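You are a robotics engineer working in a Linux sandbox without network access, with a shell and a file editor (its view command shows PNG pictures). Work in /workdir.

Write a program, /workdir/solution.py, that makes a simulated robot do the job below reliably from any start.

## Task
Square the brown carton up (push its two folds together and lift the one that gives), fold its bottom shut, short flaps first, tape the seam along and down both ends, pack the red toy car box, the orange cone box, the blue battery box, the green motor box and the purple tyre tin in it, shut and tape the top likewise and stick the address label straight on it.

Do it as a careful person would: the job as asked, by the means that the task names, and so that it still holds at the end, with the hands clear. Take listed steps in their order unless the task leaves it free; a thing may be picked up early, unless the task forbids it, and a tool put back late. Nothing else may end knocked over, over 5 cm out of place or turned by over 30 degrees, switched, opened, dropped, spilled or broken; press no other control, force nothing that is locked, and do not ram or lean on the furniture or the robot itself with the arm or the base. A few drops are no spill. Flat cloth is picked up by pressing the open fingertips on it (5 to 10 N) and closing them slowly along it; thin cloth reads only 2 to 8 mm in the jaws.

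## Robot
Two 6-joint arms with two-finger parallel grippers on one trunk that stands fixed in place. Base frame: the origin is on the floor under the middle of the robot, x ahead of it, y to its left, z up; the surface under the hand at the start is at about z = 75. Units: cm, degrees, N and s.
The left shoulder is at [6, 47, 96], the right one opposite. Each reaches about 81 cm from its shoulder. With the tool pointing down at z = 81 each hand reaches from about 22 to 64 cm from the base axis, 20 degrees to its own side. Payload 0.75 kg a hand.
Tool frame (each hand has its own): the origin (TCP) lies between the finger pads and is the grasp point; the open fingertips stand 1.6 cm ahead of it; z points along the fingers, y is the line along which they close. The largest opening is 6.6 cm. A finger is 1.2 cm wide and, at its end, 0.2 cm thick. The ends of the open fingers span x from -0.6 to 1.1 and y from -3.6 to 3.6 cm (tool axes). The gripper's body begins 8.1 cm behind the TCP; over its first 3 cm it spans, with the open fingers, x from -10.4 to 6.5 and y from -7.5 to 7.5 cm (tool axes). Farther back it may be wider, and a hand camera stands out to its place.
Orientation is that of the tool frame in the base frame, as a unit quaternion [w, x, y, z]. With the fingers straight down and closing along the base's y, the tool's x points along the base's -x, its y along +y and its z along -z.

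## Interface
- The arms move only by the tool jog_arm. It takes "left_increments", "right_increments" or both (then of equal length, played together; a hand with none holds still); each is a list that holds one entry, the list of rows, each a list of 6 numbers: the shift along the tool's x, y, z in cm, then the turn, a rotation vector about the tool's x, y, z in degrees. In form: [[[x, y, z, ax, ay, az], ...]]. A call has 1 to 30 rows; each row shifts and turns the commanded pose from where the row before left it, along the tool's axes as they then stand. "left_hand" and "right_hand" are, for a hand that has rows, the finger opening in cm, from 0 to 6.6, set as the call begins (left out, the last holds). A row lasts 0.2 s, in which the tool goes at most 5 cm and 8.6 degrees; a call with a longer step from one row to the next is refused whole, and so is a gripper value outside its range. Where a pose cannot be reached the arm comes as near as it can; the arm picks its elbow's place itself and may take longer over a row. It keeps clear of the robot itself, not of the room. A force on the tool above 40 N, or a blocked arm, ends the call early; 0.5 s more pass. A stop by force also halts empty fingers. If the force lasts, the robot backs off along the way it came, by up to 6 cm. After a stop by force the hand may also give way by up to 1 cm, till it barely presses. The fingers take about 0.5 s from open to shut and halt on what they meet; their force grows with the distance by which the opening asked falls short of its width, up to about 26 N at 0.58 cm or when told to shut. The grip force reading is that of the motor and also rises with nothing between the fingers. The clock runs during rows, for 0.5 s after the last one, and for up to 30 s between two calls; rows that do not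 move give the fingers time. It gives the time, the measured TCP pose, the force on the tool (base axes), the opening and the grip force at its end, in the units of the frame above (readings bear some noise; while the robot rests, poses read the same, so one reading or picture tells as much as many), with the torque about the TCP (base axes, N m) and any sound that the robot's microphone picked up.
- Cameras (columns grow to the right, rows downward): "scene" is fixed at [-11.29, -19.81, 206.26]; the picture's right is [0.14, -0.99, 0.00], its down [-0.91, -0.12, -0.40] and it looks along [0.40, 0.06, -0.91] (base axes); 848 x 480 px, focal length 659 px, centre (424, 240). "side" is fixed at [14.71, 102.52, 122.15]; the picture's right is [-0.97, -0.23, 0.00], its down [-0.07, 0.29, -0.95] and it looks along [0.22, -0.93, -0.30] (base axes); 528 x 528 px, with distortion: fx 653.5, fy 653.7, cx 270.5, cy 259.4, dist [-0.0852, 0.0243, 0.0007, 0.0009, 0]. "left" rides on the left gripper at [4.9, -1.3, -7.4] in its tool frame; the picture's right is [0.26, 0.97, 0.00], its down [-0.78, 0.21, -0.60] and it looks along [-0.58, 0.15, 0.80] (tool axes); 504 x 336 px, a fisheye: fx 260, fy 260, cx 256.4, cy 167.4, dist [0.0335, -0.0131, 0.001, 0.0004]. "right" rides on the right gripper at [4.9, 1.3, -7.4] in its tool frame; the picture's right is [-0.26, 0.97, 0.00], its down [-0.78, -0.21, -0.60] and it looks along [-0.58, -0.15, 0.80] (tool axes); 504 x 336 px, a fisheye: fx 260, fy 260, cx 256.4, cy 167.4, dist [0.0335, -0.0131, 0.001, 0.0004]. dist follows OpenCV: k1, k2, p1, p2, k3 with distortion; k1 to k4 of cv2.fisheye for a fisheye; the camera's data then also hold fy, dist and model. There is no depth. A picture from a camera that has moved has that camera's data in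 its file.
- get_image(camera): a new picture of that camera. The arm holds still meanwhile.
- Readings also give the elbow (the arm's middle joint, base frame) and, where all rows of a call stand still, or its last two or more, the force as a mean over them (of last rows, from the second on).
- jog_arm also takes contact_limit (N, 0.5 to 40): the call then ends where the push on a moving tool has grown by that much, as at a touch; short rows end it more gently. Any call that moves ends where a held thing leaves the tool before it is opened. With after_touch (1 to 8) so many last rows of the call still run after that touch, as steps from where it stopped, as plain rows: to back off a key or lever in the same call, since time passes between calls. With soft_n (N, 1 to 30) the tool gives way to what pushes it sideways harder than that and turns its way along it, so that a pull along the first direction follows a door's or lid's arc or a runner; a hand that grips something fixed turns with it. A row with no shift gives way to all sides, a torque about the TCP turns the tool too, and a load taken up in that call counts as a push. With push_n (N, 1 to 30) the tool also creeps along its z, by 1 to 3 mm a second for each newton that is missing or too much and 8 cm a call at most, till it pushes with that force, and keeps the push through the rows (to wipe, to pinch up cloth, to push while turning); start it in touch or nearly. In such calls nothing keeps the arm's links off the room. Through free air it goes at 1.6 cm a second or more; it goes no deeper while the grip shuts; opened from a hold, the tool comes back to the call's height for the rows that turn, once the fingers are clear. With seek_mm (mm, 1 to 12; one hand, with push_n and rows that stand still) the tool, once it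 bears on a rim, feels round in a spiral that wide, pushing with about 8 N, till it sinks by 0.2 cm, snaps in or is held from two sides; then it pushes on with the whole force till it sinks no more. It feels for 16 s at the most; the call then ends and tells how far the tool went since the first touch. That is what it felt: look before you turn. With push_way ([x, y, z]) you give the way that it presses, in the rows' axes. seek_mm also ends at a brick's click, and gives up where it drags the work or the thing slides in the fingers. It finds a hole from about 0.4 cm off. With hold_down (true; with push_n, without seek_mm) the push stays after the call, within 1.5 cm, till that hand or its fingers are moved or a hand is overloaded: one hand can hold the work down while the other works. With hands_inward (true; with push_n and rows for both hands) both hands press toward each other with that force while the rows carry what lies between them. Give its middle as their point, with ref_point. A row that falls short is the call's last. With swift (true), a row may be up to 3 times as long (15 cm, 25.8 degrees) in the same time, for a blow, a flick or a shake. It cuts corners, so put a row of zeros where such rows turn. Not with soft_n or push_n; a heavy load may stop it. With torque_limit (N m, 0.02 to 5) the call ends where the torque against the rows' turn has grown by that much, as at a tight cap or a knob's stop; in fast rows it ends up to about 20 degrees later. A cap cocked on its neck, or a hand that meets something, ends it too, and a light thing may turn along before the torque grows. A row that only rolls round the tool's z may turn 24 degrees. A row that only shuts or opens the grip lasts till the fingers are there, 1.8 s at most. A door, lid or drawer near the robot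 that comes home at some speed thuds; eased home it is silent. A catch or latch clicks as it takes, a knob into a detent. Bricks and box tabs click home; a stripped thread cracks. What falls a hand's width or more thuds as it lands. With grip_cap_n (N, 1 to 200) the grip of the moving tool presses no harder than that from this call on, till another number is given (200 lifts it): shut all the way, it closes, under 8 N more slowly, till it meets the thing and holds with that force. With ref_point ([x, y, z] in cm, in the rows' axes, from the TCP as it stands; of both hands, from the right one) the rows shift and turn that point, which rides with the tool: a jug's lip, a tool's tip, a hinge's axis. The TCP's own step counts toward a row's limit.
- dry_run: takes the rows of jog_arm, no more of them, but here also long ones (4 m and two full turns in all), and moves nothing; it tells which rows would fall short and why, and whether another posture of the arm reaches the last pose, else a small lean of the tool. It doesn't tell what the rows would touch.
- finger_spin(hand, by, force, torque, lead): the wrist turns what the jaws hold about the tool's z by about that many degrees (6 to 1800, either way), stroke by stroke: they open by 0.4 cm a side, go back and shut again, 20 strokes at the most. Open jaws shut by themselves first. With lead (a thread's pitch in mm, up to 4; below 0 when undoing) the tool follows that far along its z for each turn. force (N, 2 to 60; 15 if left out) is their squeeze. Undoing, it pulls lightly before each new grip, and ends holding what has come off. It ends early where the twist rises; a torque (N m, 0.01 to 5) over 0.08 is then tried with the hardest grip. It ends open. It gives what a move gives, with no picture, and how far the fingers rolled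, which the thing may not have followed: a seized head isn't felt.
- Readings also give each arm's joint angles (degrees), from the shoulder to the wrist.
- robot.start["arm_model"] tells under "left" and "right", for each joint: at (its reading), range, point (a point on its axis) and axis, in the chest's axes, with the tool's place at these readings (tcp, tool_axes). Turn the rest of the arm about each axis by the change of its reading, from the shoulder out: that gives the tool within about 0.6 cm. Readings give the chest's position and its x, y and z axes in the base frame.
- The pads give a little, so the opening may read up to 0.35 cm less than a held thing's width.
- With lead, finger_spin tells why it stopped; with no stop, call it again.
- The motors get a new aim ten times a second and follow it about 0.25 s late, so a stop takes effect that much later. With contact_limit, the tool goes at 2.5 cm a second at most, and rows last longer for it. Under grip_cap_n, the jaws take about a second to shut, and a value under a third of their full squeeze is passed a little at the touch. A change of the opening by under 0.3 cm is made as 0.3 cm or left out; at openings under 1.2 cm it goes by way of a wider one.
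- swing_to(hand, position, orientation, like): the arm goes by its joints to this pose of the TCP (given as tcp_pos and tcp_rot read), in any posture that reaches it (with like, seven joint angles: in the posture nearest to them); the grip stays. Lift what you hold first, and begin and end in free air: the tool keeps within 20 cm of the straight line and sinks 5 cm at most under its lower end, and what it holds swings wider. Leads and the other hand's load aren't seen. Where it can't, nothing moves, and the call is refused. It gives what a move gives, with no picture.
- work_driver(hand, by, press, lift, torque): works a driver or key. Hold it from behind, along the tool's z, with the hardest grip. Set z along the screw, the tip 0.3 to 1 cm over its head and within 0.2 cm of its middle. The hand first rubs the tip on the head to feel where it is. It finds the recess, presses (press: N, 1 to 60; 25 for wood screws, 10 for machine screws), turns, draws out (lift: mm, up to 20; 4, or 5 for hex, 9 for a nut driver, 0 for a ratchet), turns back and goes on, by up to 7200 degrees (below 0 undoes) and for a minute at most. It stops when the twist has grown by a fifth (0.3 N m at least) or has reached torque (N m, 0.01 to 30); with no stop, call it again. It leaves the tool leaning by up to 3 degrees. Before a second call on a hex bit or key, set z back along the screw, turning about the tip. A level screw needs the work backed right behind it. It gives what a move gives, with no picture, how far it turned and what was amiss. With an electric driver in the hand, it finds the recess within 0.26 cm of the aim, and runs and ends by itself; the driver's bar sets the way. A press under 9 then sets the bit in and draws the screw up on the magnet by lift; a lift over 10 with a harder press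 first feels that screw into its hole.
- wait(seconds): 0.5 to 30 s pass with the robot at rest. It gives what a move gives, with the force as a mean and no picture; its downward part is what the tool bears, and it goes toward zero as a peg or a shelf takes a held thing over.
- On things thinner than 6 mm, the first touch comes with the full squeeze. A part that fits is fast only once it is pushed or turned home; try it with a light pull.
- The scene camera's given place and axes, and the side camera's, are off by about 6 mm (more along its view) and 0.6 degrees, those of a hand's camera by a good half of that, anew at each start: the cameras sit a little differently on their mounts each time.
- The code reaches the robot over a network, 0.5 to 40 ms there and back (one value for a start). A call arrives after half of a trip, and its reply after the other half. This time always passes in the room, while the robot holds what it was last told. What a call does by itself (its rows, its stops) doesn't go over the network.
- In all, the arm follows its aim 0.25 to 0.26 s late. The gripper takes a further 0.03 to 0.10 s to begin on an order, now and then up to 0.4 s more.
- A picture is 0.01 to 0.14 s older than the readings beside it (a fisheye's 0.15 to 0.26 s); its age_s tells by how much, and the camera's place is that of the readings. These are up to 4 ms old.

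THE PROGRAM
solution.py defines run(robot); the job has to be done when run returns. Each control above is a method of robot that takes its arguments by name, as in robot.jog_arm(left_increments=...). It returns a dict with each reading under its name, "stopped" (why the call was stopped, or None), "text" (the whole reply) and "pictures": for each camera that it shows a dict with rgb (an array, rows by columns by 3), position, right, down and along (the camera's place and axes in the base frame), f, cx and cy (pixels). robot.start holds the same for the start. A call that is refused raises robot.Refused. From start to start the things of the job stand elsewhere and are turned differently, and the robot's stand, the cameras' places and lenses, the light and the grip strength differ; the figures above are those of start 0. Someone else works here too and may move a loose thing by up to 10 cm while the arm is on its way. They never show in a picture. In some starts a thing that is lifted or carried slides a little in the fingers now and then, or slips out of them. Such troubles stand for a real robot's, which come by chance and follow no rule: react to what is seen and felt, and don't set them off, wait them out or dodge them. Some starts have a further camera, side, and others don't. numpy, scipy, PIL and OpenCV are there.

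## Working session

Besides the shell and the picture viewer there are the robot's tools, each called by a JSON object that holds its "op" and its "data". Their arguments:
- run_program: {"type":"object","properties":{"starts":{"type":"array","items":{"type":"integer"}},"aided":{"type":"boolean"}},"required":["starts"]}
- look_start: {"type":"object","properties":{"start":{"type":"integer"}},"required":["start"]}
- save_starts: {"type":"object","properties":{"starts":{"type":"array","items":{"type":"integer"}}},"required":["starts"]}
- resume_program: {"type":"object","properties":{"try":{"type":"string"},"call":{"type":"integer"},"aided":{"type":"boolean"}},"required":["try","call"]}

Start 0 reads:
t: 0.0
left_tcp_pos: [33.45, 11.54, 104.68]
left_tcp_rot: [-0.004, 0.001, 1.0, 0.005]
left_force: [0.2, 0.2, -0.8]
left_torque: [0.0, -0.01, 0.0]
left_opening: 6.59
left_finger_force: 0.1
left_joint angles: [52.2, 18.6, 0.0, 67.4, 0.1, 94.8, 52.1]
left_elbow: [15.3, 35.0, 122.49]
right_tcp_pos: [37.82, -17.79, 99.1]
right_tcp_rot: [-0.004, -0.001, 1.0, -0.005]
right_force: [0.5, 0.4, -0.6]
right_torque: [0.0, -0.02, 0.0]
right_opening: 6.59
right_finger_force: 0.1
right_joint angles: [42.6, 15.5, 0.0, 82.6, 0.0, 82.7, 42.4]
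right_elbow: [16.11, -37.71, 123.3]
chest position: [-0.0, -0.0, 96.0]
chest axes: [[1.0, -0.0002, 0.0], [0.0002, 1.0, 0.0], [0.0, 0.0, 1.0]]
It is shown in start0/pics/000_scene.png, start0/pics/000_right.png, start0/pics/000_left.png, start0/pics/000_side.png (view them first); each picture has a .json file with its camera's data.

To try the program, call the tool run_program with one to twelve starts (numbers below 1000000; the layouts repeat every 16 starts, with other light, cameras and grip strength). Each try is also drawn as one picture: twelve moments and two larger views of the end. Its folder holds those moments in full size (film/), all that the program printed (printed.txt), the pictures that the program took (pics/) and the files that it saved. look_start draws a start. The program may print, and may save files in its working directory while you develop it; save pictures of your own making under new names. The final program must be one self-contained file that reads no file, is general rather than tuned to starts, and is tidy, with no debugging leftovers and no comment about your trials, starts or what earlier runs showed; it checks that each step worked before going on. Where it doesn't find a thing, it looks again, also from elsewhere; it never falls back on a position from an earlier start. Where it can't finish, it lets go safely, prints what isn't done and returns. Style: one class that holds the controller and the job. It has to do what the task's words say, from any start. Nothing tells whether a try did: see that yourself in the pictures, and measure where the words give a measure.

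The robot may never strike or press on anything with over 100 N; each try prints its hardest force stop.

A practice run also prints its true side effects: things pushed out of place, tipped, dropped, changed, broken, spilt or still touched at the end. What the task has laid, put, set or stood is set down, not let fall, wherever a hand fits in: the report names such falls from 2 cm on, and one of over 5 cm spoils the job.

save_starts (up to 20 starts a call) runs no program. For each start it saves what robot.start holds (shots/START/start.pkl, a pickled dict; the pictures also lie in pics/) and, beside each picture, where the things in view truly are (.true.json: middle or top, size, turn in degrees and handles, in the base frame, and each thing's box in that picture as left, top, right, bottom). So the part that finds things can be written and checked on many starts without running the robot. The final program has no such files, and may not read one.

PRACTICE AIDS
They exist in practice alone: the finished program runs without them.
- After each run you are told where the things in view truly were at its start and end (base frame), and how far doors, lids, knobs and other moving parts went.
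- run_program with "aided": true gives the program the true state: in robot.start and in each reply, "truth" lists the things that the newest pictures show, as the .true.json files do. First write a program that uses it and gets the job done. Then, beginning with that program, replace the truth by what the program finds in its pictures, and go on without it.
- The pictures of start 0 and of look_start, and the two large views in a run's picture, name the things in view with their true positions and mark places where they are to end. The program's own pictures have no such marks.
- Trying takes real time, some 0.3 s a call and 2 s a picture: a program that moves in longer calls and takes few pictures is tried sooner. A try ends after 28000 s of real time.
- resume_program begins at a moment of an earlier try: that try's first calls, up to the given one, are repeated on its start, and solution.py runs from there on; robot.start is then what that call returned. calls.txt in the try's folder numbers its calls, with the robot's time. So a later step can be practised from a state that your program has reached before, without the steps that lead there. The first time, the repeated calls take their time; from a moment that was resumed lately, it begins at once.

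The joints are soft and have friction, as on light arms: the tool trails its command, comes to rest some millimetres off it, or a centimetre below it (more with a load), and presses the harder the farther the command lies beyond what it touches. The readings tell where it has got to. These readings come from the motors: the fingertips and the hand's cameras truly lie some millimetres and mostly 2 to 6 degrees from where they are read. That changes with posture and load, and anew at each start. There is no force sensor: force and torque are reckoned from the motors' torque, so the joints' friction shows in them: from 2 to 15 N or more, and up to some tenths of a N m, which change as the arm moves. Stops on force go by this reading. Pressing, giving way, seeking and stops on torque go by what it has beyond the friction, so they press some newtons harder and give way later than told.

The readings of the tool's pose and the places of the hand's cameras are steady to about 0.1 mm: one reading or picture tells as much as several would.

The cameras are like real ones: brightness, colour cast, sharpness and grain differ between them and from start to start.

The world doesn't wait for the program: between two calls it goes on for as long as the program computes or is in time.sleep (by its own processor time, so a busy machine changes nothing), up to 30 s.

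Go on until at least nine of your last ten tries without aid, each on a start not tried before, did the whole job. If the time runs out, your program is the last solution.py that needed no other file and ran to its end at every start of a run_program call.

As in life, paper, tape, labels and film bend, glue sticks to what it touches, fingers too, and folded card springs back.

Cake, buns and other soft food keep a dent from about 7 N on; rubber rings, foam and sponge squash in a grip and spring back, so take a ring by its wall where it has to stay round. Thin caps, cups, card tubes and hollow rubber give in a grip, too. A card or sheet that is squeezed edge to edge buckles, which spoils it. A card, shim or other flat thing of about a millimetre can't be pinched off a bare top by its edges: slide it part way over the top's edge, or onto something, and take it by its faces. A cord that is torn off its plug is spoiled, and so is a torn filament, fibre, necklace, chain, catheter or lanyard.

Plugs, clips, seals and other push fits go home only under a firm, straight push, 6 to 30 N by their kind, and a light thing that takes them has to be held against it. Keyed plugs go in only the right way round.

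```bash
cd /workdir; ls -laR . | head -50; nproc; free -g; python3 -c "import cv2, numpy, scipy; print(cv2.__version__, numpy.__version__, scipy.__version__)"; python3 --version
```

```text
.:
total 16
drwxr-xr-x  4 agent agent 4096 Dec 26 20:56 .
drwxr-xr-x 22 root  root  4096 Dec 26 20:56 ..
drwxr-xr-x  2 agent agent 4096 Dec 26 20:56 pics
drwxr-xr-x  3 agent agent 4096 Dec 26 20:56 start0

./pics:
total 8
drwxr-xr-x 2 agent agent 4096 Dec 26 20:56 .
drwxr-xr-x 4 agent agent 4096 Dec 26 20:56 ..

./start0:
total 12
drwxr-xr-x 3 agent agent 4096 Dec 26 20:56 .
drwxr-xr-x 4 agent agent 4096 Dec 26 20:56 ..
drwxr-xr-x 2 agent agent 4096 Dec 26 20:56 pics

./start0/pics:
total 1464
drwxr-xr-x 2 agent agent   4096 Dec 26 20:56 .
drwxr-xr-x 3 agent agent   4096 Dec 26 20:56 ..
-rw-r--r-- 1 agent agent    271 Jan  1  1970 000_left.json
-rw-r--r-- 1 agent agent 264694 Jan  1  1970 000_left.png
-rw-r--r-- 1 agent agent    274 Jan  1  1970 000_right.json
-rw-r--r-- 1 agent agent 227058 Jan  1  1970 000_right.png
-rw-r--r-- 1 agent agent    197 Jan  1  1970 000_scene.json
-rw-r--r-- 1 agent agent 562276 Jan  1  1970 000_scene.png
-rw-r--r-- 1 agent agent    274 Jan  1  1970 000_side.json
-rw-r--r-- 1 agent agent 411735 Jan  1  1970 000_side.png
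2
               total        used        free      shared  buff/cache   available
Mem:               3           0           3           0           0           3
Swap:              0           0           0
4.12.0 2.3.5 1.16.1
Python 3.13.15
```

View /workdir/start0/pics/000_scene.png

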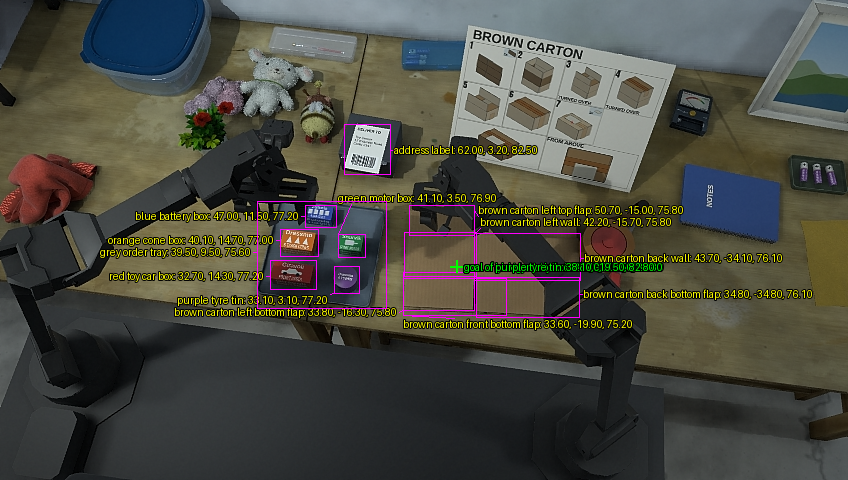

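View /workdir/start0/pics/000_right.png

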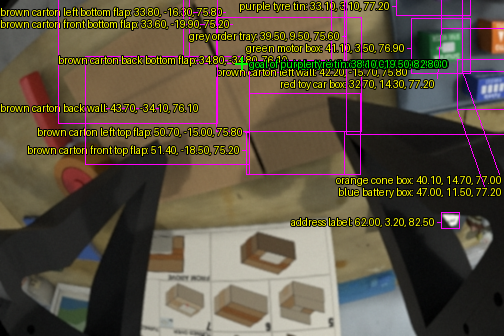

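View /workdir/start0/pics/000_left.png

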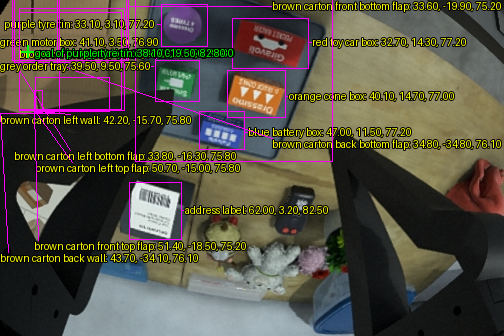

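View /workdir/start0/pics/000_side.png

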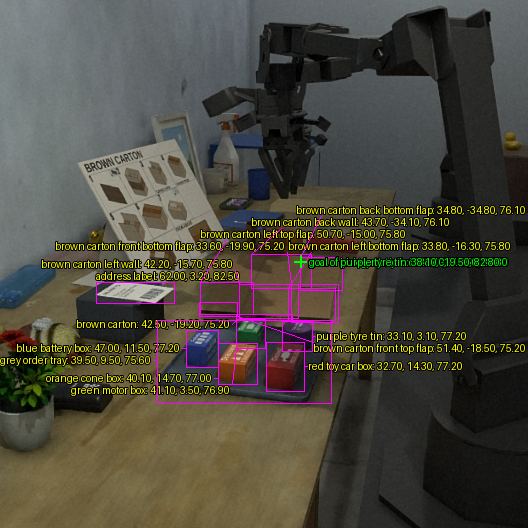

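{"op": "save_starts", "data": {"starts": [0,1,2,3,4,5,6,7,8,9,10,11,12,13,14,15]}}

```text
shots/0: start.pkl, pics/000_scene.true.json, pics/000_right.true.json, pics/000_left.true.json, pics/000_side.true.json
shots/1: start.pkl, pics/000_scene.true.json, pics/000_right.true.json, pics/000_left.true.json, pics/000_side.true.json
shots/2: start.pkl, pics/000_scene.true.json, pics/000_right.true.json, pics/000_left.true.json, pics/000_side.true.json
shots/3: start.pkl, pics/000_scene.true.json, pics/000_right.true.json, pics/000_left.true.json, pics/000_side.true.json
shots/4: start.pkl, pics/000_scene.true.json, pics/000_right.true.json, pics/000_left.true.json, pics/000_side.true.json
shots/5: start.pkl, pics/000_scene.true.json, pics/000_right.true.json, pics/000_left.true.json, pics/000_side.true.json
shots/6: start.pkl, pics/000_scene.true.json, pics/000_right.true.json, pics/000_left.true.json, pics/000_side.true.json
shots/7: start.pkl, pics/000_scene.true.json, pics/000_right.true.json, pics/000_left.true.json, pics/000_side.true.json
shots/8: start.pkl, pics/000_scene.true.json, pics/000_right.true.json, pics/000_left.true.json, pics/000_side.true.json
shots/9: start.pkl, pics/000_scene.true.json, pics/000_right.true.json, pics/000_left.true.json, pics/000_side.true.json
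shots/10: start.pkl, pics/000_scene.true.json, pics/000_right.true.json, pics/000_left.true.json, pics/000_side.true.json
shots/11: start.pkl, pics/000_scene.true.json, pics/000_right.true.json, pics/000_left.true.json, pics/000_side.true.json
shots/12: start.pkl, pics/000_scene.true.json, pics/000_right.true.json, pics/000_left.true.json, pics/000_side.true.json
shots/13: start.pkl, pics/000_scene.true.json, pics/000_right.true.json, pics/000_left.true.json, pics/000_side.true.json
shots/14: start.pkl, pics/000_scene.true.json, pics/000_right.true.json, pics/000_left.true.json, pics/000_side.true.json
shots/15: start.pkl, pics/000_scene.true.json, pics/000_right.true.json, pics/000_left.true.json, pics/000_side.true.json
```

```bash
cd /workdir; cat start0/pics/*.json; ls -R shots | head -40
```

```text
{"position": [28.54, 10.16, 112.02], "right": [-0.2549, 0.9669, 0.0129], "down": [0.7817, 0.1982, 0.5913], "along": [0.5691, 0.1608, -0.8064], "f": 260.0, "cx": 256.4, "cy": 167.4, "fy": 260.0, "dist": [0.0335, -0.0131, 0.001, 0.0004], "model": "fisheye", "age_s": 0.215}{"position": [32.93, -16.46, 106.59], "right": [0.2534, 0.9673, -0.0112], "down": [0.7821, -0.1981, 0.5909], "along": [0.5694, -0.1584, -0.8067], "f": 260.0, "cx": 256.4, "cy": 167.4, "fy": 260.0, "dist": [0.0335, -0.0131, 0.001, 0.0004], "model": "fisheye", "age_s": 0.196}{"position": [-11.29, -19.81, 206.26], "right": [0.1363, -0.9907, 0.0], "down": [-0.9059, -0.1246, -0.4047], "along": [0.401, 0.0552, -0.9144], "f": 659.4, "cx": 424.0, "cy": 240.0, "age_s": 0.122}{"position": [14.71, 102.52, 122.15], "right": [-0.972, -0.2349, 0.0], "down": [-0.0703, 0.291, -0.9541], "along": [0.2242, -0.9274, -0.2994], "f": 653.5, "cx": 270.5, "cy": 259.4, "fy": 653.7, "dist": [-0.0852, 0.0243, 0.0007, 0.0009, 0], "model":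 "radial", "age_s": 0.127}shots:
0
1
10
11
12
13
14
15
2
3
4
5
6
7
8
9

shots/0:
pics
start.pkl

shots/0/pics:
000_left.json
000_left.png
000_left.true.json
000_right.json
000_right.png
000_right.true.json
000_scene.json
000_scene.png
000_scene.true.json
000_side.json
000_side.png
000_side.true.json

shots/1:
pics
start.pkl
```

```bash
cd /workdir; cat shots/0/pics/000_scene.true.json; echo; python3 -c "
import pickle, pprint
d=pickle.load(open('shots/0/start.pkl','rb'))
for k,v in d.items():
    if k=='pictures':
        for c,p in v.items():
            print(c,{a:(b if a!='rgb' else b.shape) for a,b in p.items()})
    else:
        print(k, ':'); pprint.pprint(v,width=200)
"
```

```text
{"time_s": 0.0, "things": [{"name": "brown carton", "centre": [42.5, -19.2, 75.2], "size": [22.0, 10.1, 0.4], "yaw": -86.0, "tilt": 0, "foot_top_z": [75.0, 75.3]}, {"name": "red toy car box", "centre": [32.7, 14.3, 77.2], "size": [8.5, 4.0, 3.6], "yaw": -90.0, "tilt": 0, "foot_top_z": [75.4, 79.0], "box": [270, 260, 316, 289]}, {"name": "brown carton inside", "top": [38.1, -19.5, 82.8], "size": [20.8, 13.8], "yaw": -86.0}, {"name": "orange cone box", "centre": [40.1, 14.7, 77.0], "size": [7.0, 4.2, 3.2], "yaw": -90.0, "tilt": 0, "foot_top_z": [75.4, 78.6], "box": [280, 229, 318, 256]}, {"name": "blue battery box", "centre": [47.0, 11.5, 77.2], "size": [6.0, 3.1, 3.6], "yaw": -90.0, "tilt": 0, "foot_top_z": [75.4, 79.0], "box": [305, 205, 336, 227]}, {"name": "green motor box", "centre": [41.1, 3.5, 76.9], "size": [5.0, 3.6, 3.0], "yaw": -90.0, "tilt": 0, "foot_top_z": [75.4, 78.4], "box": [338, 234, 365, 257]}, {"name": "purple tyre tin", "centre": [33.1, 3.1, 77.2], "size": [4.9, 4.9, 3.6], "yaw": -90.0, "tilt": 0, "foot_top_z": [75.4, 79.0], "box": [334, 266, 359, 293]}, {"name": "address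 label", "centre": [62.0, 3.2, 82.5], "size": [7.6, 11.4, 0.0], "yaw": -94.0, "tilt": 0, "foot_top_z": [82.4, 82.6], "box": [344, 124, 390, 174]}, {"name": "brown carton left bottom flap", "centre": [33.8, -16.3, 75.8], "handles": [[31.0, -19.0, 75.9]], "moves": "turns", "axis": [0.08, -1.0, 0.03], "pivot": [37.6, -16.0, 75.8], "now": 0.0, "shut_open": [90.0, 0.0], "box": [403, 272, 474, 310]}, {"name": "brown carton left wall", "centre": [42.2, -15.7, 75.8], "moves": "turns", "axis": [-1.0, -0.08, 0.0], "pivot": [42.8, -23.2, 75.9], "now": 2.0, "shut_open": [90.0, 0.0], "box": [404, 232, 476, 276]}, {"name": "brown carton front bottom flap", "centre": [33.6, -19.9, 75.2], "handles": [[30.4, -16.5, 75.2]], "moves": "turns", "axis": [-0.08, 1.0, 0.0], "pivot": [37.5, -19.6, 75.2], "now": 0.0, "shut_open": [90.0, 0.0], "box": [403, 278, 506, 315]}, {"name": "brown carton left top flap", "centre": [50.7, -15.0, 75.8], "handles": [[53.7, -14.8, 75.8]], "moves": "turns", "axis": [-0.08, 1.0, -0.03], "pivot": [46.9, -15.3, 75.8], "now": 0.0, "shut_open": [90.0, 0.0], "box": [409, 205, 474, 235]}, {"name": "brown carton front top flap", "centre": [51.4, -18.5, 75.2], "handles": [[54.3, -18.3, 75.2]], "moves": "turns", "axis": [0.08, -1.0, 0.0], "pivot": [47.6, -18.8, 75.2], "now": 0.0, "shut_open": [90.0, 0.0]}, {"name": "brown carton back wall", "centre": [43.7, -34.1, 76.1], "moves": "turns", "axis": [-1.0, -0.08, 0.0], "pivot": [44.5, -45.1, 75.9], "now": 178.0, "shut_open": [90.0, 0.0], "box": [474, 233, 580, 280]}, {"name": "brown carton back bottom flap", "centre": [34.8, -34.8, 76.1], "handles": [[32.1, -38.6, 76.1]], "moves": "turns", "axis": [0.08, -1.0, 0.0], "pivot": [38.6, -34.5, 76.1], "now": 0.0, "shut_open": [90.0, 0.0], "box": [476, 277, 579, 317]}, {"name": "grey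 order tray", "centre": [39.5, 9.5, 75.6], "size": [24.0, 23.0, 1.2], "yaw": -90.0, "tilt": 0, "foot_top_z": [75.0, 76.2], "box": [257, 201, 386, 308]}]}
stopped :
None
text :
('t: 0.0\n'
 'left_tcp_pos: [33.45, 11.54, 104.68]\n'
 'left_tcp_rot: [-0.004, 0.001, 1.0, 0.005]\n'
 'left_force: [0.2, 0.2, -0.8]\n'
 'left_torque: [0.0, -0.01, 0.0]\n'
 'left_opening: 6.59\n'
 'left_finger_force: 0.1\n'
 'left_joint angles: [52.2, 18.6, 0.0, 67.4, 0.1, 94.8, 52.1]\n'
 'left_elbow: [15.3, 35.0, 122.49]\n'
 'right_tcp_pos: [37.82, -17.79, 99.1]\n'
 'right_tcp_rot: [-0.004, -0.001, 1.0, -0.005]\n'
 'right_force: [0.5, 0.4, -0.6]\n'
 'right_torque: [0.0, -0.02, 0.0]\n'
 'right_opening: 6.59\n'
 'right_finger_force: 0.1\n'
 'right_joint angles: [42.6, 15.5, 0.0, 82.6, 0.0, 82.7, 42.4]\n'
 'right_elbow: [16.11, -37.71, 123.3]\n'
 'chest position: [-0.0, -0.0, 96.0]\n'
 'chest axes: [[1.0, -0.0002, 0.0], [0.0002, 1.0, 0.0], [0.0, 0.0, 1.0]]')
t :
0.0
left_tcp_pos :
[33.45, 11.54, 104.68]
left_tcp_rot :
[-0.004, 0.001, 1.0, 0.005]
left_force :
[0.2, 0.2, -0.8]
left_torque :
[0.0, -0.01, 0.0]
left_opening :
6.59
left_finger_force :
0.1
left_joint angles :
[52.2, 18.6, 0.0, 67.4, 0.1, 94.8, 52.1]
left_elbow :
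[15.3, 35.0, 122.49]
right_tcp_pos :
[37.82, -17.79, 99.1]
right_tcp_rot :
[-0.004, -0.001, 1.0, -0.005]
right_force :
[0.5, 0.4, -0.6]
right_torque :
[0.0, -0.02, 0.0]
right_opening :
6.59
right_finger_force :
0.1
right_joint angles :
[42.6, 15.5, 0.0, 82.6, 0.0, 82.7, 42.4]
right_elbow :
[16.11, -37.71, 123.3]
chest position :
[-0.0, -0.0, 96.0]
chest axes :
[[1.0, -0.0002, 0.0], [0.0002, 1.0, 0.0], [0.0, 0.0, 1.0]]
scene {'position': array([-11.29, -19.81, 206.26]), 'right': array([ 0.1363, -0.9907,  0.    ]), 'down': array([-0.9059, -0.1246, -0.4047]), 'along': array([ 0.401 ,  0.0552, -0.9144]), 'f': 659.4, 'cx': 424.0, 'cy': 240.0, 'age_s': 0.122, 'rgb': (480, 848, 3)}
right {'position': array([ 32.93, -16.46, 106.59]), 'right': array([ 0.2534,  0.9673, -0.0112]), 'down': array([ 0.7821, -0.1981,  0.5909]), 'along': array([ 0.5694, -0.1584, -0.8067]), 'f': 260.0, 'cx': 256.4, 'cy': 167.4, 'fy': 260.0, 'dist': array([ 0.0335, -0.0131,  0.001 ,  0.0004]), 'model': 'fisheye', 'age_s': 0.196, 'rgb': (336, 504, 3)}
left {'position': array([ 28.54,  10.16, 112.02]), 'right': array([-0.2549,  0.9669,  0.0129]), 'down': array([0.7817, 0.1982, 0.5913]), 'along': array([ 0.5691,  0.1608, -0.8064]), 'f': 260.0, 'cx': 256.4, 'cy': 167.4, 'fy': 260.0, 'dist': array([ 0.0335, -0.0131,  0.001 ,  0.0004]), 'model': 'fisheye', 'age_s': 0.215, 'rgb': (336, 504, 3)}
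side {'position': array([ 14.71, 102.52, 122.15]), 'right': array([-0.972 , -0.2349,  0.    ]), 'down': array([-0.0703,  0.291 , -0.9541]), 'along': array([ 0.2242, -0.9274, -0.2994]), 'f': 653.5, 'cx': 270.5, 'cy': 259.4, 'fy': 653.7, 'dist': array([-0.0852,  0.0243,  0.0007,  0.0009,  0.    ]), 'model': 'radial', 'age_s': 0.127, 'rgb': (528, 528, 3)}
arm_model :
{'left': {'at': [52.22, 18.56, 0.0, 67.38, 0.1, 94.85, 52.11],
          'axis': [[0.0, 0.0, -1.0], [0.7904, 0.6126, 0.0], [0.0, 0.0, 0.0], [0.7904, 0.6126, 0.0], [-0.6111, 0.7884, -0.0708], [0.7905, 0.6125, -0.0017], [0.0098, -0.0098, 0.9999]],
          'point': [[6.0, 47.0, -4.8], [6.0, 47.0, 0.0], [6.0, 47.0, 0.0], [15.31, 34.99, 26.54], [27.53, 19.22, 27.96], [33.64, 11.34, 28.67], [33.54, 11.44, 18.19]],
          'range': [[-175.0, 175.0], [-104.0, 70.0], [0.0, 0.0], [2.0, 178.0], [-175.0, 175.0], [-105.0, 126.0], [-175.0, 175.0]],
          'slides': [False, False, False, False, False, False, False],
          'tcp': [33.45, 11.53, 8.69],
          'tool_axes': [[-1.0, 0.0013, 0.009], [0.0014, 1.0, 0.0098], [-0.009, 0.0098, -0.9999]]},
 'right': {'at': [42.58, 15.54, 0.0, 82.58, -0.02, 82.68, 42.39],
           'axis': [[0.0, 0.0, 1.0], [-0.6766, 0.7364, 0.0], [0.0, 0.0, 0.0], [-0.6766, 0.7364, 0.0], [0.729, 0.6698, -0.1413], [-0.6766, 0.7363, -0.0004], [-0.01, -0.0098, -0.9999]],
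           'point': [[6.0, -47.0, -4.81], [6.0, -47.0, 0.0], [6.0, -47.0, 0.0], [16.14, -37.68, 27.31], [30.72, -24.29, 24.48], [38.01, -17.59, 23.07], [37.91, -17.69, 12.6]],
           'range': [[-175.0, 175.0], [-104.0, 70.0], [0.0, 0.0], [2.0, 178.0], [-175.0, 175.0], [-105.0, 126.0], [-175.0, 175.0]],
           'slides': [False, False, False, False, False, False, False],
           'tcp': [37.82, -17.78, 3.1],
           'tool_axes': [[-1.0, -0.0024, 0.0092], [-0.0025, 1.0, -0.0097], [-0.0092, -0.0098, -0.9999]]}}
```

```bash
cd /workdir; mkdir -p v; python3 -c "
import cv2
im=cv2.imread('shots/0/pics/000_scene.png')
cv2.imwrite('v/a.png',cv2.resize(im,None,fx=2,fy=2,interpolation=cv2.INTER_CUBIC))
cv2.imwrite('v/b.png',cv2.resize(im[15:200,445:685],None,fx=6,fy=6,interpolation=cv2.INTER_CUBIC))
"
```

```text
(no output)
```

View /workdir/v/a.png

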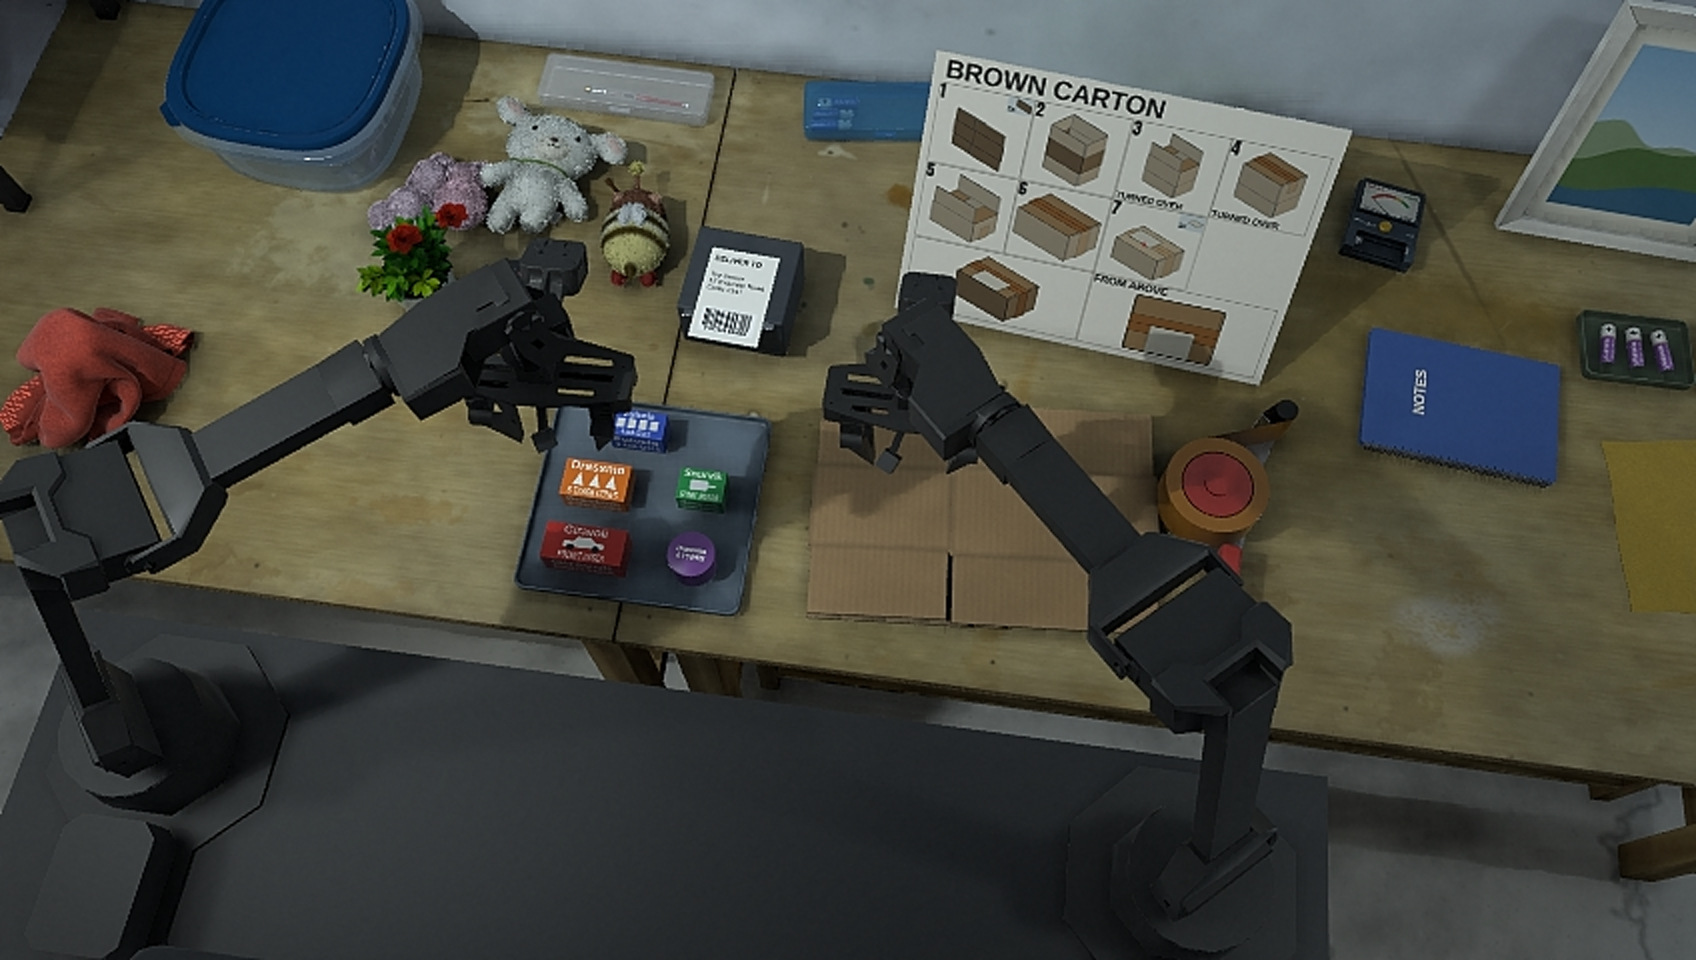

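View /workdir/v/b.png

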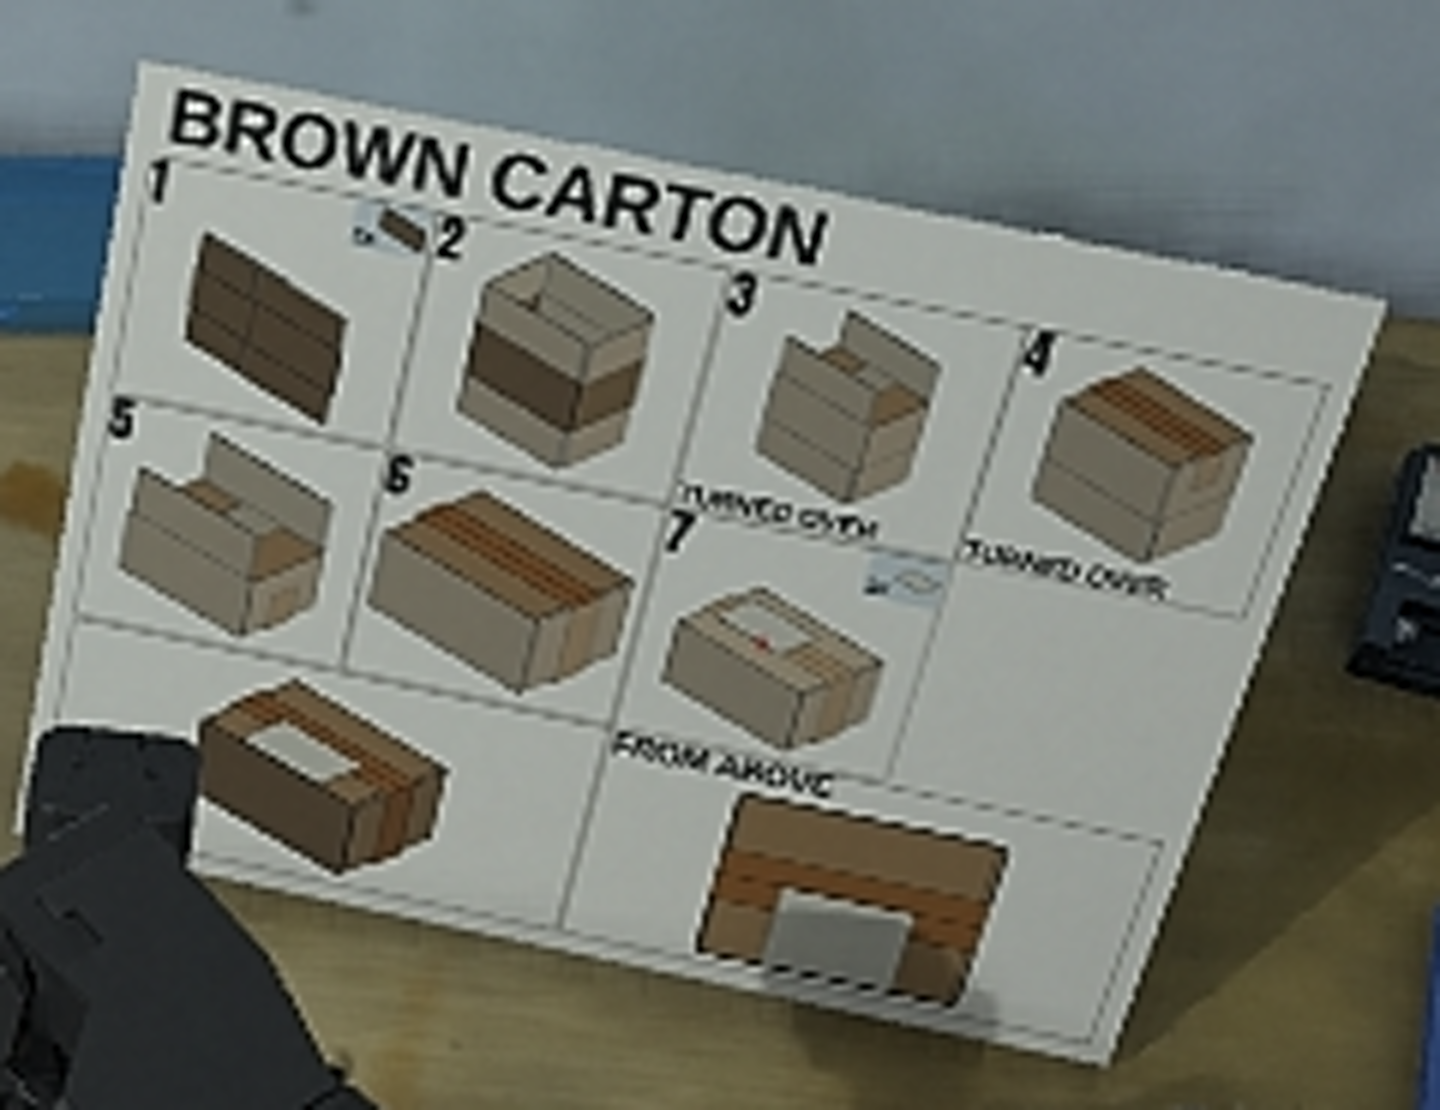

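```bash
cd /workdir; python3 -c "
import cv2, numpy as np
for k in range(4):
    ims=[cv2.imread(f'shots/{i}/pics/000_scene.png') for i in range(4*k,4*k+4)]
    for i,im in enumerate(ims): cv2.putText(im,str(4*k+i),(10,460),0,1,(0,255,255),2)
    cv2.imwrite(f'v/m{k}.png',np.vstack([np.hstack(ims[:2]),np.hstack(ims[2:])]))
"
python3 -c "
import json,pickle
for i in range(16):
    T={}
    for c in ['scene','left','right','side']:
        for t in json.load(open(f'shots/{i}/pics/000_{c}.true.json'))['things']:
            T[t['name']]=t
    d=pickle.load(open(f'shots/{i}/start.pkl','rb'))
    print(i,d['chest position'],d['left_tcp_pos'],d['right_tcp_pos'],d['pictures']['scene']['position'],d['pictures']['side']['position'])
    for n,t in T.items():
        if 'flap' in n or 'wall' in n: continue
        print('   ',n,t.get('centre',t.get('top')),t.get('size'),t.get('yaw'))
" | head -120
```

```text
0 [-0.0, -0.0, 96.0] [33.45, 11.54, 104.68] [37.82, -17.79, 99.1] [-11.29 -19.81 206.26] [ 14.71 102.52 122.15]
    brown carton [42.5, -19.2, 75.2] [22.0, 10.1, 0.4] -86.0
    red toy car box [32.7, 14.3, 77.2] [8.5, 4.0, 3.6] -90.0
    brown carton inside [38.1, -19.5, 82.8] [20.8, 13.8] -86.0
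    orange cone box [40.1, 14.7, 77.0] [7.0, 4.2, 3.2] -90.0
    blue battery box [47.0, 11.5, 77.2] [6.0, 3.1, 3.6] -90.0
    green motor box [41.1, 3.5, 76.9] [5.0, 3.6, 3.0] -90.0
    purple tyre tin [33.1, 3.1, 77.2] [4.9, 4.9, 3.6] -90.0
    address label [62.0, 3.2, 82.5] [7.6, 11.4, 0.0] -94.0
    grey order tray [39.5, 9.5, 75.6] [24.0, 23.0, 1.2] -90.0
1 [0.0, -0.02, 96.02] [30.43, 18.26, 109.18] [34.33, -8.45, 98.07] [ 64.38   0.42 176.96] [ 11.02 -79.41 112.57]
    brown carton [43.8, -6.8, 75.2] [22.0, 10.1, 0.4] -79.0
    red toy car box [37.7, 29.3, 77.2] [8.5, 4.0, 3.6] -90.0
    brown carton inside [39.5, -7.7, 82.8] [20.8, 13.8] -79.0
    orange cone box [45.1, 29.7, 77.0] [7.0, 4.2, 3.2] -90.0
    blue battery box [52.0, 26.5, 77.2] [6.0, 3.1, 3.6] -90.0
    green motor box [46.1, 18.5, 76.9] [5.0, 3.6, 3.0] -90.0
    purple tyre tin [38.1, 18.1, 77.2] [4.9, 4.9, 3.6] -90.0
    address label [65.2, 17.9, 82.5] [7.6, 11.4, 0.0] -93.0
2 [0.02, -0.01, 96.01] [37.84, 27.71, 99.37] [28.99, -0.45, 103.73] [ 36.03 -10.41 181.92] [ 24.85 -84.2  121.47]
    brown carton [37.9, -3.6, 75.2] [22.0, 10.1, 0.4] -80.0
    red toy car box [27.7, 29.3, 77.2] [8.5, 4.0, 3.6] -90.0
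    brown carton inside [33.5, -4.4, 82.8] [20.8, 13.8] -80.0
    orange cone box [35.1, 29.7, 77.0] [7.0, 4.2, 3.2] -90.0
    blue battery box [42.0, 26.5, 77.2] [6.0, 3.1, 3.6] -90.0
    green motor box [36.1, 18.5, 76.9] [5.0, 3.6, 3.0] -90.0
    purple tyre tin [28.1, 18.1, 77.2] [4.9, 4.9, 3.6] -90.0
    address label [53.8, 16.8, 82.5] [7.6, 11.4, 0.0] -90.0
    grey order tray [34.5, 24.5, 75.6] [24.0, 23.0, 1.2] -90.0
    label feeder [56.4, 16.8, 78.7] [12.0, 11.8, 7.5] -90.0
3 [-0.02, 0.0, 96.0] [36.5, 27.34, 98.37] [33.76, -10.56, 102.56] [-11.81  -9.79 205.34] [ 21.21 -84.94 119.07]
    brown carton [38.3, -6.0, 75.2] [22.0, 10.1, 0.4] -101.0
    red toy car box [32.7, 24.3, 77.2] [8.5, 4.0, 3.6] -90.0
    brown carton inside [33.9, -5.2, 82.8] [20.8, 13.8] -101.0
    orange cone box [40.1, 24.7, 77.0] [7.0, 4.2, 3.2] -90.0
    blue battery box [47.0, 21.5, 77.2] [6.0, 3.1, 3.6] -90.0
    green motor box [41.1, 13.5, 76.9] [5.0, 3.6, 3.0] -90.0
    purple tyre tin [33.1, 13.1, 77.2] [4.9, 4.9, 3.6] -90.0
    address label [59.4, 12.7, 82.5] [7.6, 11.4, 0.0] -83.0
    grey order tray [39.5, 19.5, 75.6] [24.0, 23.0, 1.2] -90.0
4 [0.0, -0.0, 95.99] [34.83, 32.96, 99.03] [35.19, -3.56, 99.49] [ 12.67   7.26 182.04] [  -0.76 -116.67  128.57]
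    brown carton [38.5, -1.5, 75.2] [22.0, 10.1, 0.4] -79.0
    red toy car box [41.1, 32.6, 77.2] [8.5, 4.0, 3.6] -179.0
    brown carton inside [34.1, -2.3, 82.8] [20.8, 13.8] -79.0
    orange cone box [41.6, 25.2, 77.0] [7.0, 4.2, 3.2] -179.0
    blue battery box [38.5, 18.2, 77.2] [6.0, 3.1, 3.6] -179.0
    green motor box [30.4, 24.0, 76.9] [5.0, 3.6, 3.0] -179.0
    purple tyre tin [29.9, 32.0, 77.2] [4.9, 4.9, 3.6] -179.0
    address label [62.0, 12.8, 82.5] [7.6, 11.4, 0.0] -97.0
    grey order tray [36.4, 25.7, 75.6] [24.0, 23.0, 1.2] -179.0
5 [-0.0, 0.0, 96.0] [38.66, 16.02, 96.15] [32.13, -14.84, 103.71] [ 50.33 -14.28 182.87] [   4.14 -123.96  125.95]
    brown carton [46.0, -13.6, 75.2] [22.0, 10.1, 0.4] -85.0
    red toy car box [37.7, 19.3, 77.2] [8.5, 4.0, 3.6] -90.0
    brown carton inside [41.5, -14.0, 82.8] [20.8, 13.8] -85.0
    orange cone box [45.1, 19.7, 77.0] [7.0, 4.2, 3.2] -90.0
    blue battery box [52.0, 16.5, 77.2] [6.0, 3.1, 3.6] -90.0
    green motor box [46.1, 8.5, 76.9] [5.0, 3.6, 3.0] -90.0
    purple tyre tin [38.1, 8.1, 77.2] [4.9, 4.9, 3.6] -90.0
    address label [62.8, 7.4, 82.5] [7.6, 11.4, 0.0] -91.0
    grey order tray [44.5, 14.5, 75.6] [24.0, 23.0, 1.2] -90.0
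    label feeder [65.4, 7.3, 78.7] [12.0, 11.8, 7.5] -91.0
6 [0.01, 0.02, 96.0] [33.87, 24.65, 108.57] [33.96, -9.91, 101.28] [  2.68  -1.41 174.8 ] [ 12.53  77.62 112.86]
    brown carton [43.0, -10.9, 75.2] [22.0, 10.1, 0.4] -114.0
    red toy car box [32.7, 24.3, 77.2] [8.5, 4.0, 3.6] -90.0
    brown carton inside [39.0, -9.1, 82.8] [20.8, 13.8] -114.0
    orange cone box [40.1, 24.7, 77.0] [7.0, 4.2, 3.2] -90.0
    blue battery box [47.0, 21.5, 77.2] [6.0, 3.1, 3.6] -90.0
    green motor box [41.1, 13.5, 76.9] [5.0, 3.6, 3.0] -90.0
    purple tyre tin [33.1, 13.1, 77.2] [4.9, 4.9, 3.6] -90.0
    address label [58.3, 13.8, 82.5] [7.6, 11.4, 0.0] -91.0
7 [-0.0, 0.01, 96.02] [42.76, 36.1, 99.83] [28.33, -6.24, 108.91] [ 12.03  24.85 172.51] [ 21.16 -81.85 105.53]
    brown carton [43.2, -3.4, 75.2] [22.0, 10.1, 0.4] -74.0
    red toy car box [32.9, 17.5, 77.2] [8.5, 4.0, 3.6] -9.0
    brown carton inside [38.9, -4.6, 82.8] [20.8, 13.8] -74.0
    orange cone box [33.7, 24.9, 77.0] [7.0, 4.2, 3.2] -9.0
    blue battery box [37.9, 31.2, 77.2] [6.0, 3.1, 3.6] -9.0
    green motor box [44.9, 24.1, 76.9] [5.0, 3.6, 3.0] -9.0
    purple tyre tin [44.0, 16.2, 77.2] [4.9, 4.9, 3.6] -9.0
    address label [60.9, 18.4, 82.5] [7.6, 11.4, 0.0] -97.0
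    grey order tray [38.7, 23.5, 75.6] [24.0, 23.0, 1.2] -9.0
    remote control [61.2, 44.0, 76.3] [6.3, 11.8, 2.7] -86.0
    plastic pot plant [61.4, 53.4, 82.3] [10.4, 11.6, 14.6] -90.0
    label feeder [63.5, 18.1, 78.7] [12.0, 11.8, 7.5] -97.0
    plush bee [71.7, 31.7, 77.8] None None
8 [0.0, -0.02, 96.01] [38.83, 28.65, 100.89] [35.34, -2.43, 95.94] [-12.88 -17.64 207.35] [  9.27 -80.37 123.56]
    brown carton [37.6, -4.0, 75.2] [22.0, 10.1, 0.4] -58.0
    red toy car box [27.7, 29.3, 77.2] [8.5, 4.0, 3.6] -90.0
    brown carton inside [33.8, -6.3, 82.8] [20.8, 13.8] -58.0
    orange cone box [35.1, 29.7, 77.0] [7.0, 4.2, 3.2] -90.0
    blue battery box [42.0, 26.5, 77.2] [6.0, 3.1, 3.6] -90.0
    green motor box [36.1, 18.5, 76.9] [5.0, 3.6, 3.0] -90.0
    purple tyre tin [28.1, 18.1, 77.2] [4.9, 4.9, 3.6] -90.0
    address label [56.8, 17.8, 82.5] [7.6, 11.4, 0.0] -97.0
    grey order tray [34.5, 24.5, 75.6] [24.0, 23.0, 1.2] -90.0
9 [-0.01, 0.0, 96.0] [32.24, 14.63, 102.43] [28.38, -6.05, 104.4] [ 26.67 -19.62 176.23] [  4.66  71.67 113.69]
    brown carton [50.8, -7.2, 75.2] [22.0, 10.1, 0.4] -90.0
    red toy car box [52.7, 12.8, 77.2] [8.5, 4.0, 3.6] 88.0
    brown carton inside [46.3, -7.2, 82.8] [20.8, 13.8] -90.0
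    orange cone box [45.3, 12.6, 77.0] [7.0, 4.2, 3.2] 88.0
    blue battery box [38.5, 16.1, 77.2] [6.0, 3.1, 3.6] 88.0
    green motor box [44.7, 23.9, 76.9] [5.0, 3.6, 3.0] 88.0
    purple tyre tin [52.7, 24.0, 77.2] [4.9, 4.9, 3.6] 88.0
    address label [63.9, 12.5, 82.5] [7.6, 11.4, 0.0] -90.0
    grey order tray [46.1, 17.8, 75.6] [24.0, 23.0, 1.2] 88.0
    label feeder [66.5, 12.5, 78.7] [12.0, 11.8, 7.5] -90.0
10 [0.01, 0.01, 96.0] [35.07, 22.86, 100.9] [34.0, -9.82, 103.99] [ 23.7  -24.78 182.48] [ 11.28 -93.42 117.49]
    red toy car box [49.0, 25.5, 77.2] [8.5, 4.0, 3.6] -179.0
    brown carton inside [45.6, -8.3, 82.8] [20.8, 13.8] -95.0
    orange cone box [49.5, 18.1, 77.0] [7.0, 4.2, 3.2] -179.0
    blue battery box [46.5, 11.1, 77.2] [6.0, 3.1, 3.6] -179.0
    green motor box [38.4, 16.9, 76.9] [5.0, 3.6, 3.0] -179.0
    purple tyre tin [37.8, 24.9, 77.2] [4.9, 4.9, 3.6] -179.0
    address label [61.9, 7.8, 82.5] [7.6, 11.4, 0.0] -93.0
    grey order tray [44.3, 18.6, 75.6] [24.0, 23.0, 1.2] -179.0
11 [0.0, 0.0, 95.99] [36.93, 30.8, 99.32] [28.99, -0.9, 104.48] [ 16.85   1.41 178.65] [ 26.71 -80.43 120.2 ]
    brown carton [41.1, -3.0, 75.2] [22.0, 10.1, 0.4] -92.0
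    red toy car box [27.7, 29.3, 77.2] [8.5, 4.0, 3.6] -90.0
    brown carton inside [36.6, -2.9, 82.8] [20.8, 13.8] -92.0
    orange cone box [35.1, 29.7, 77.0] [7.0, 4.2, 3.2] -90.0
    blue battery box [42.0, 26.5, 77.2] [6.0, 3.1, 3.6] -90.0Exception ignored on flushing sys.stdout:
BrokenPipeError: [Errno 32] Broken pipe
```

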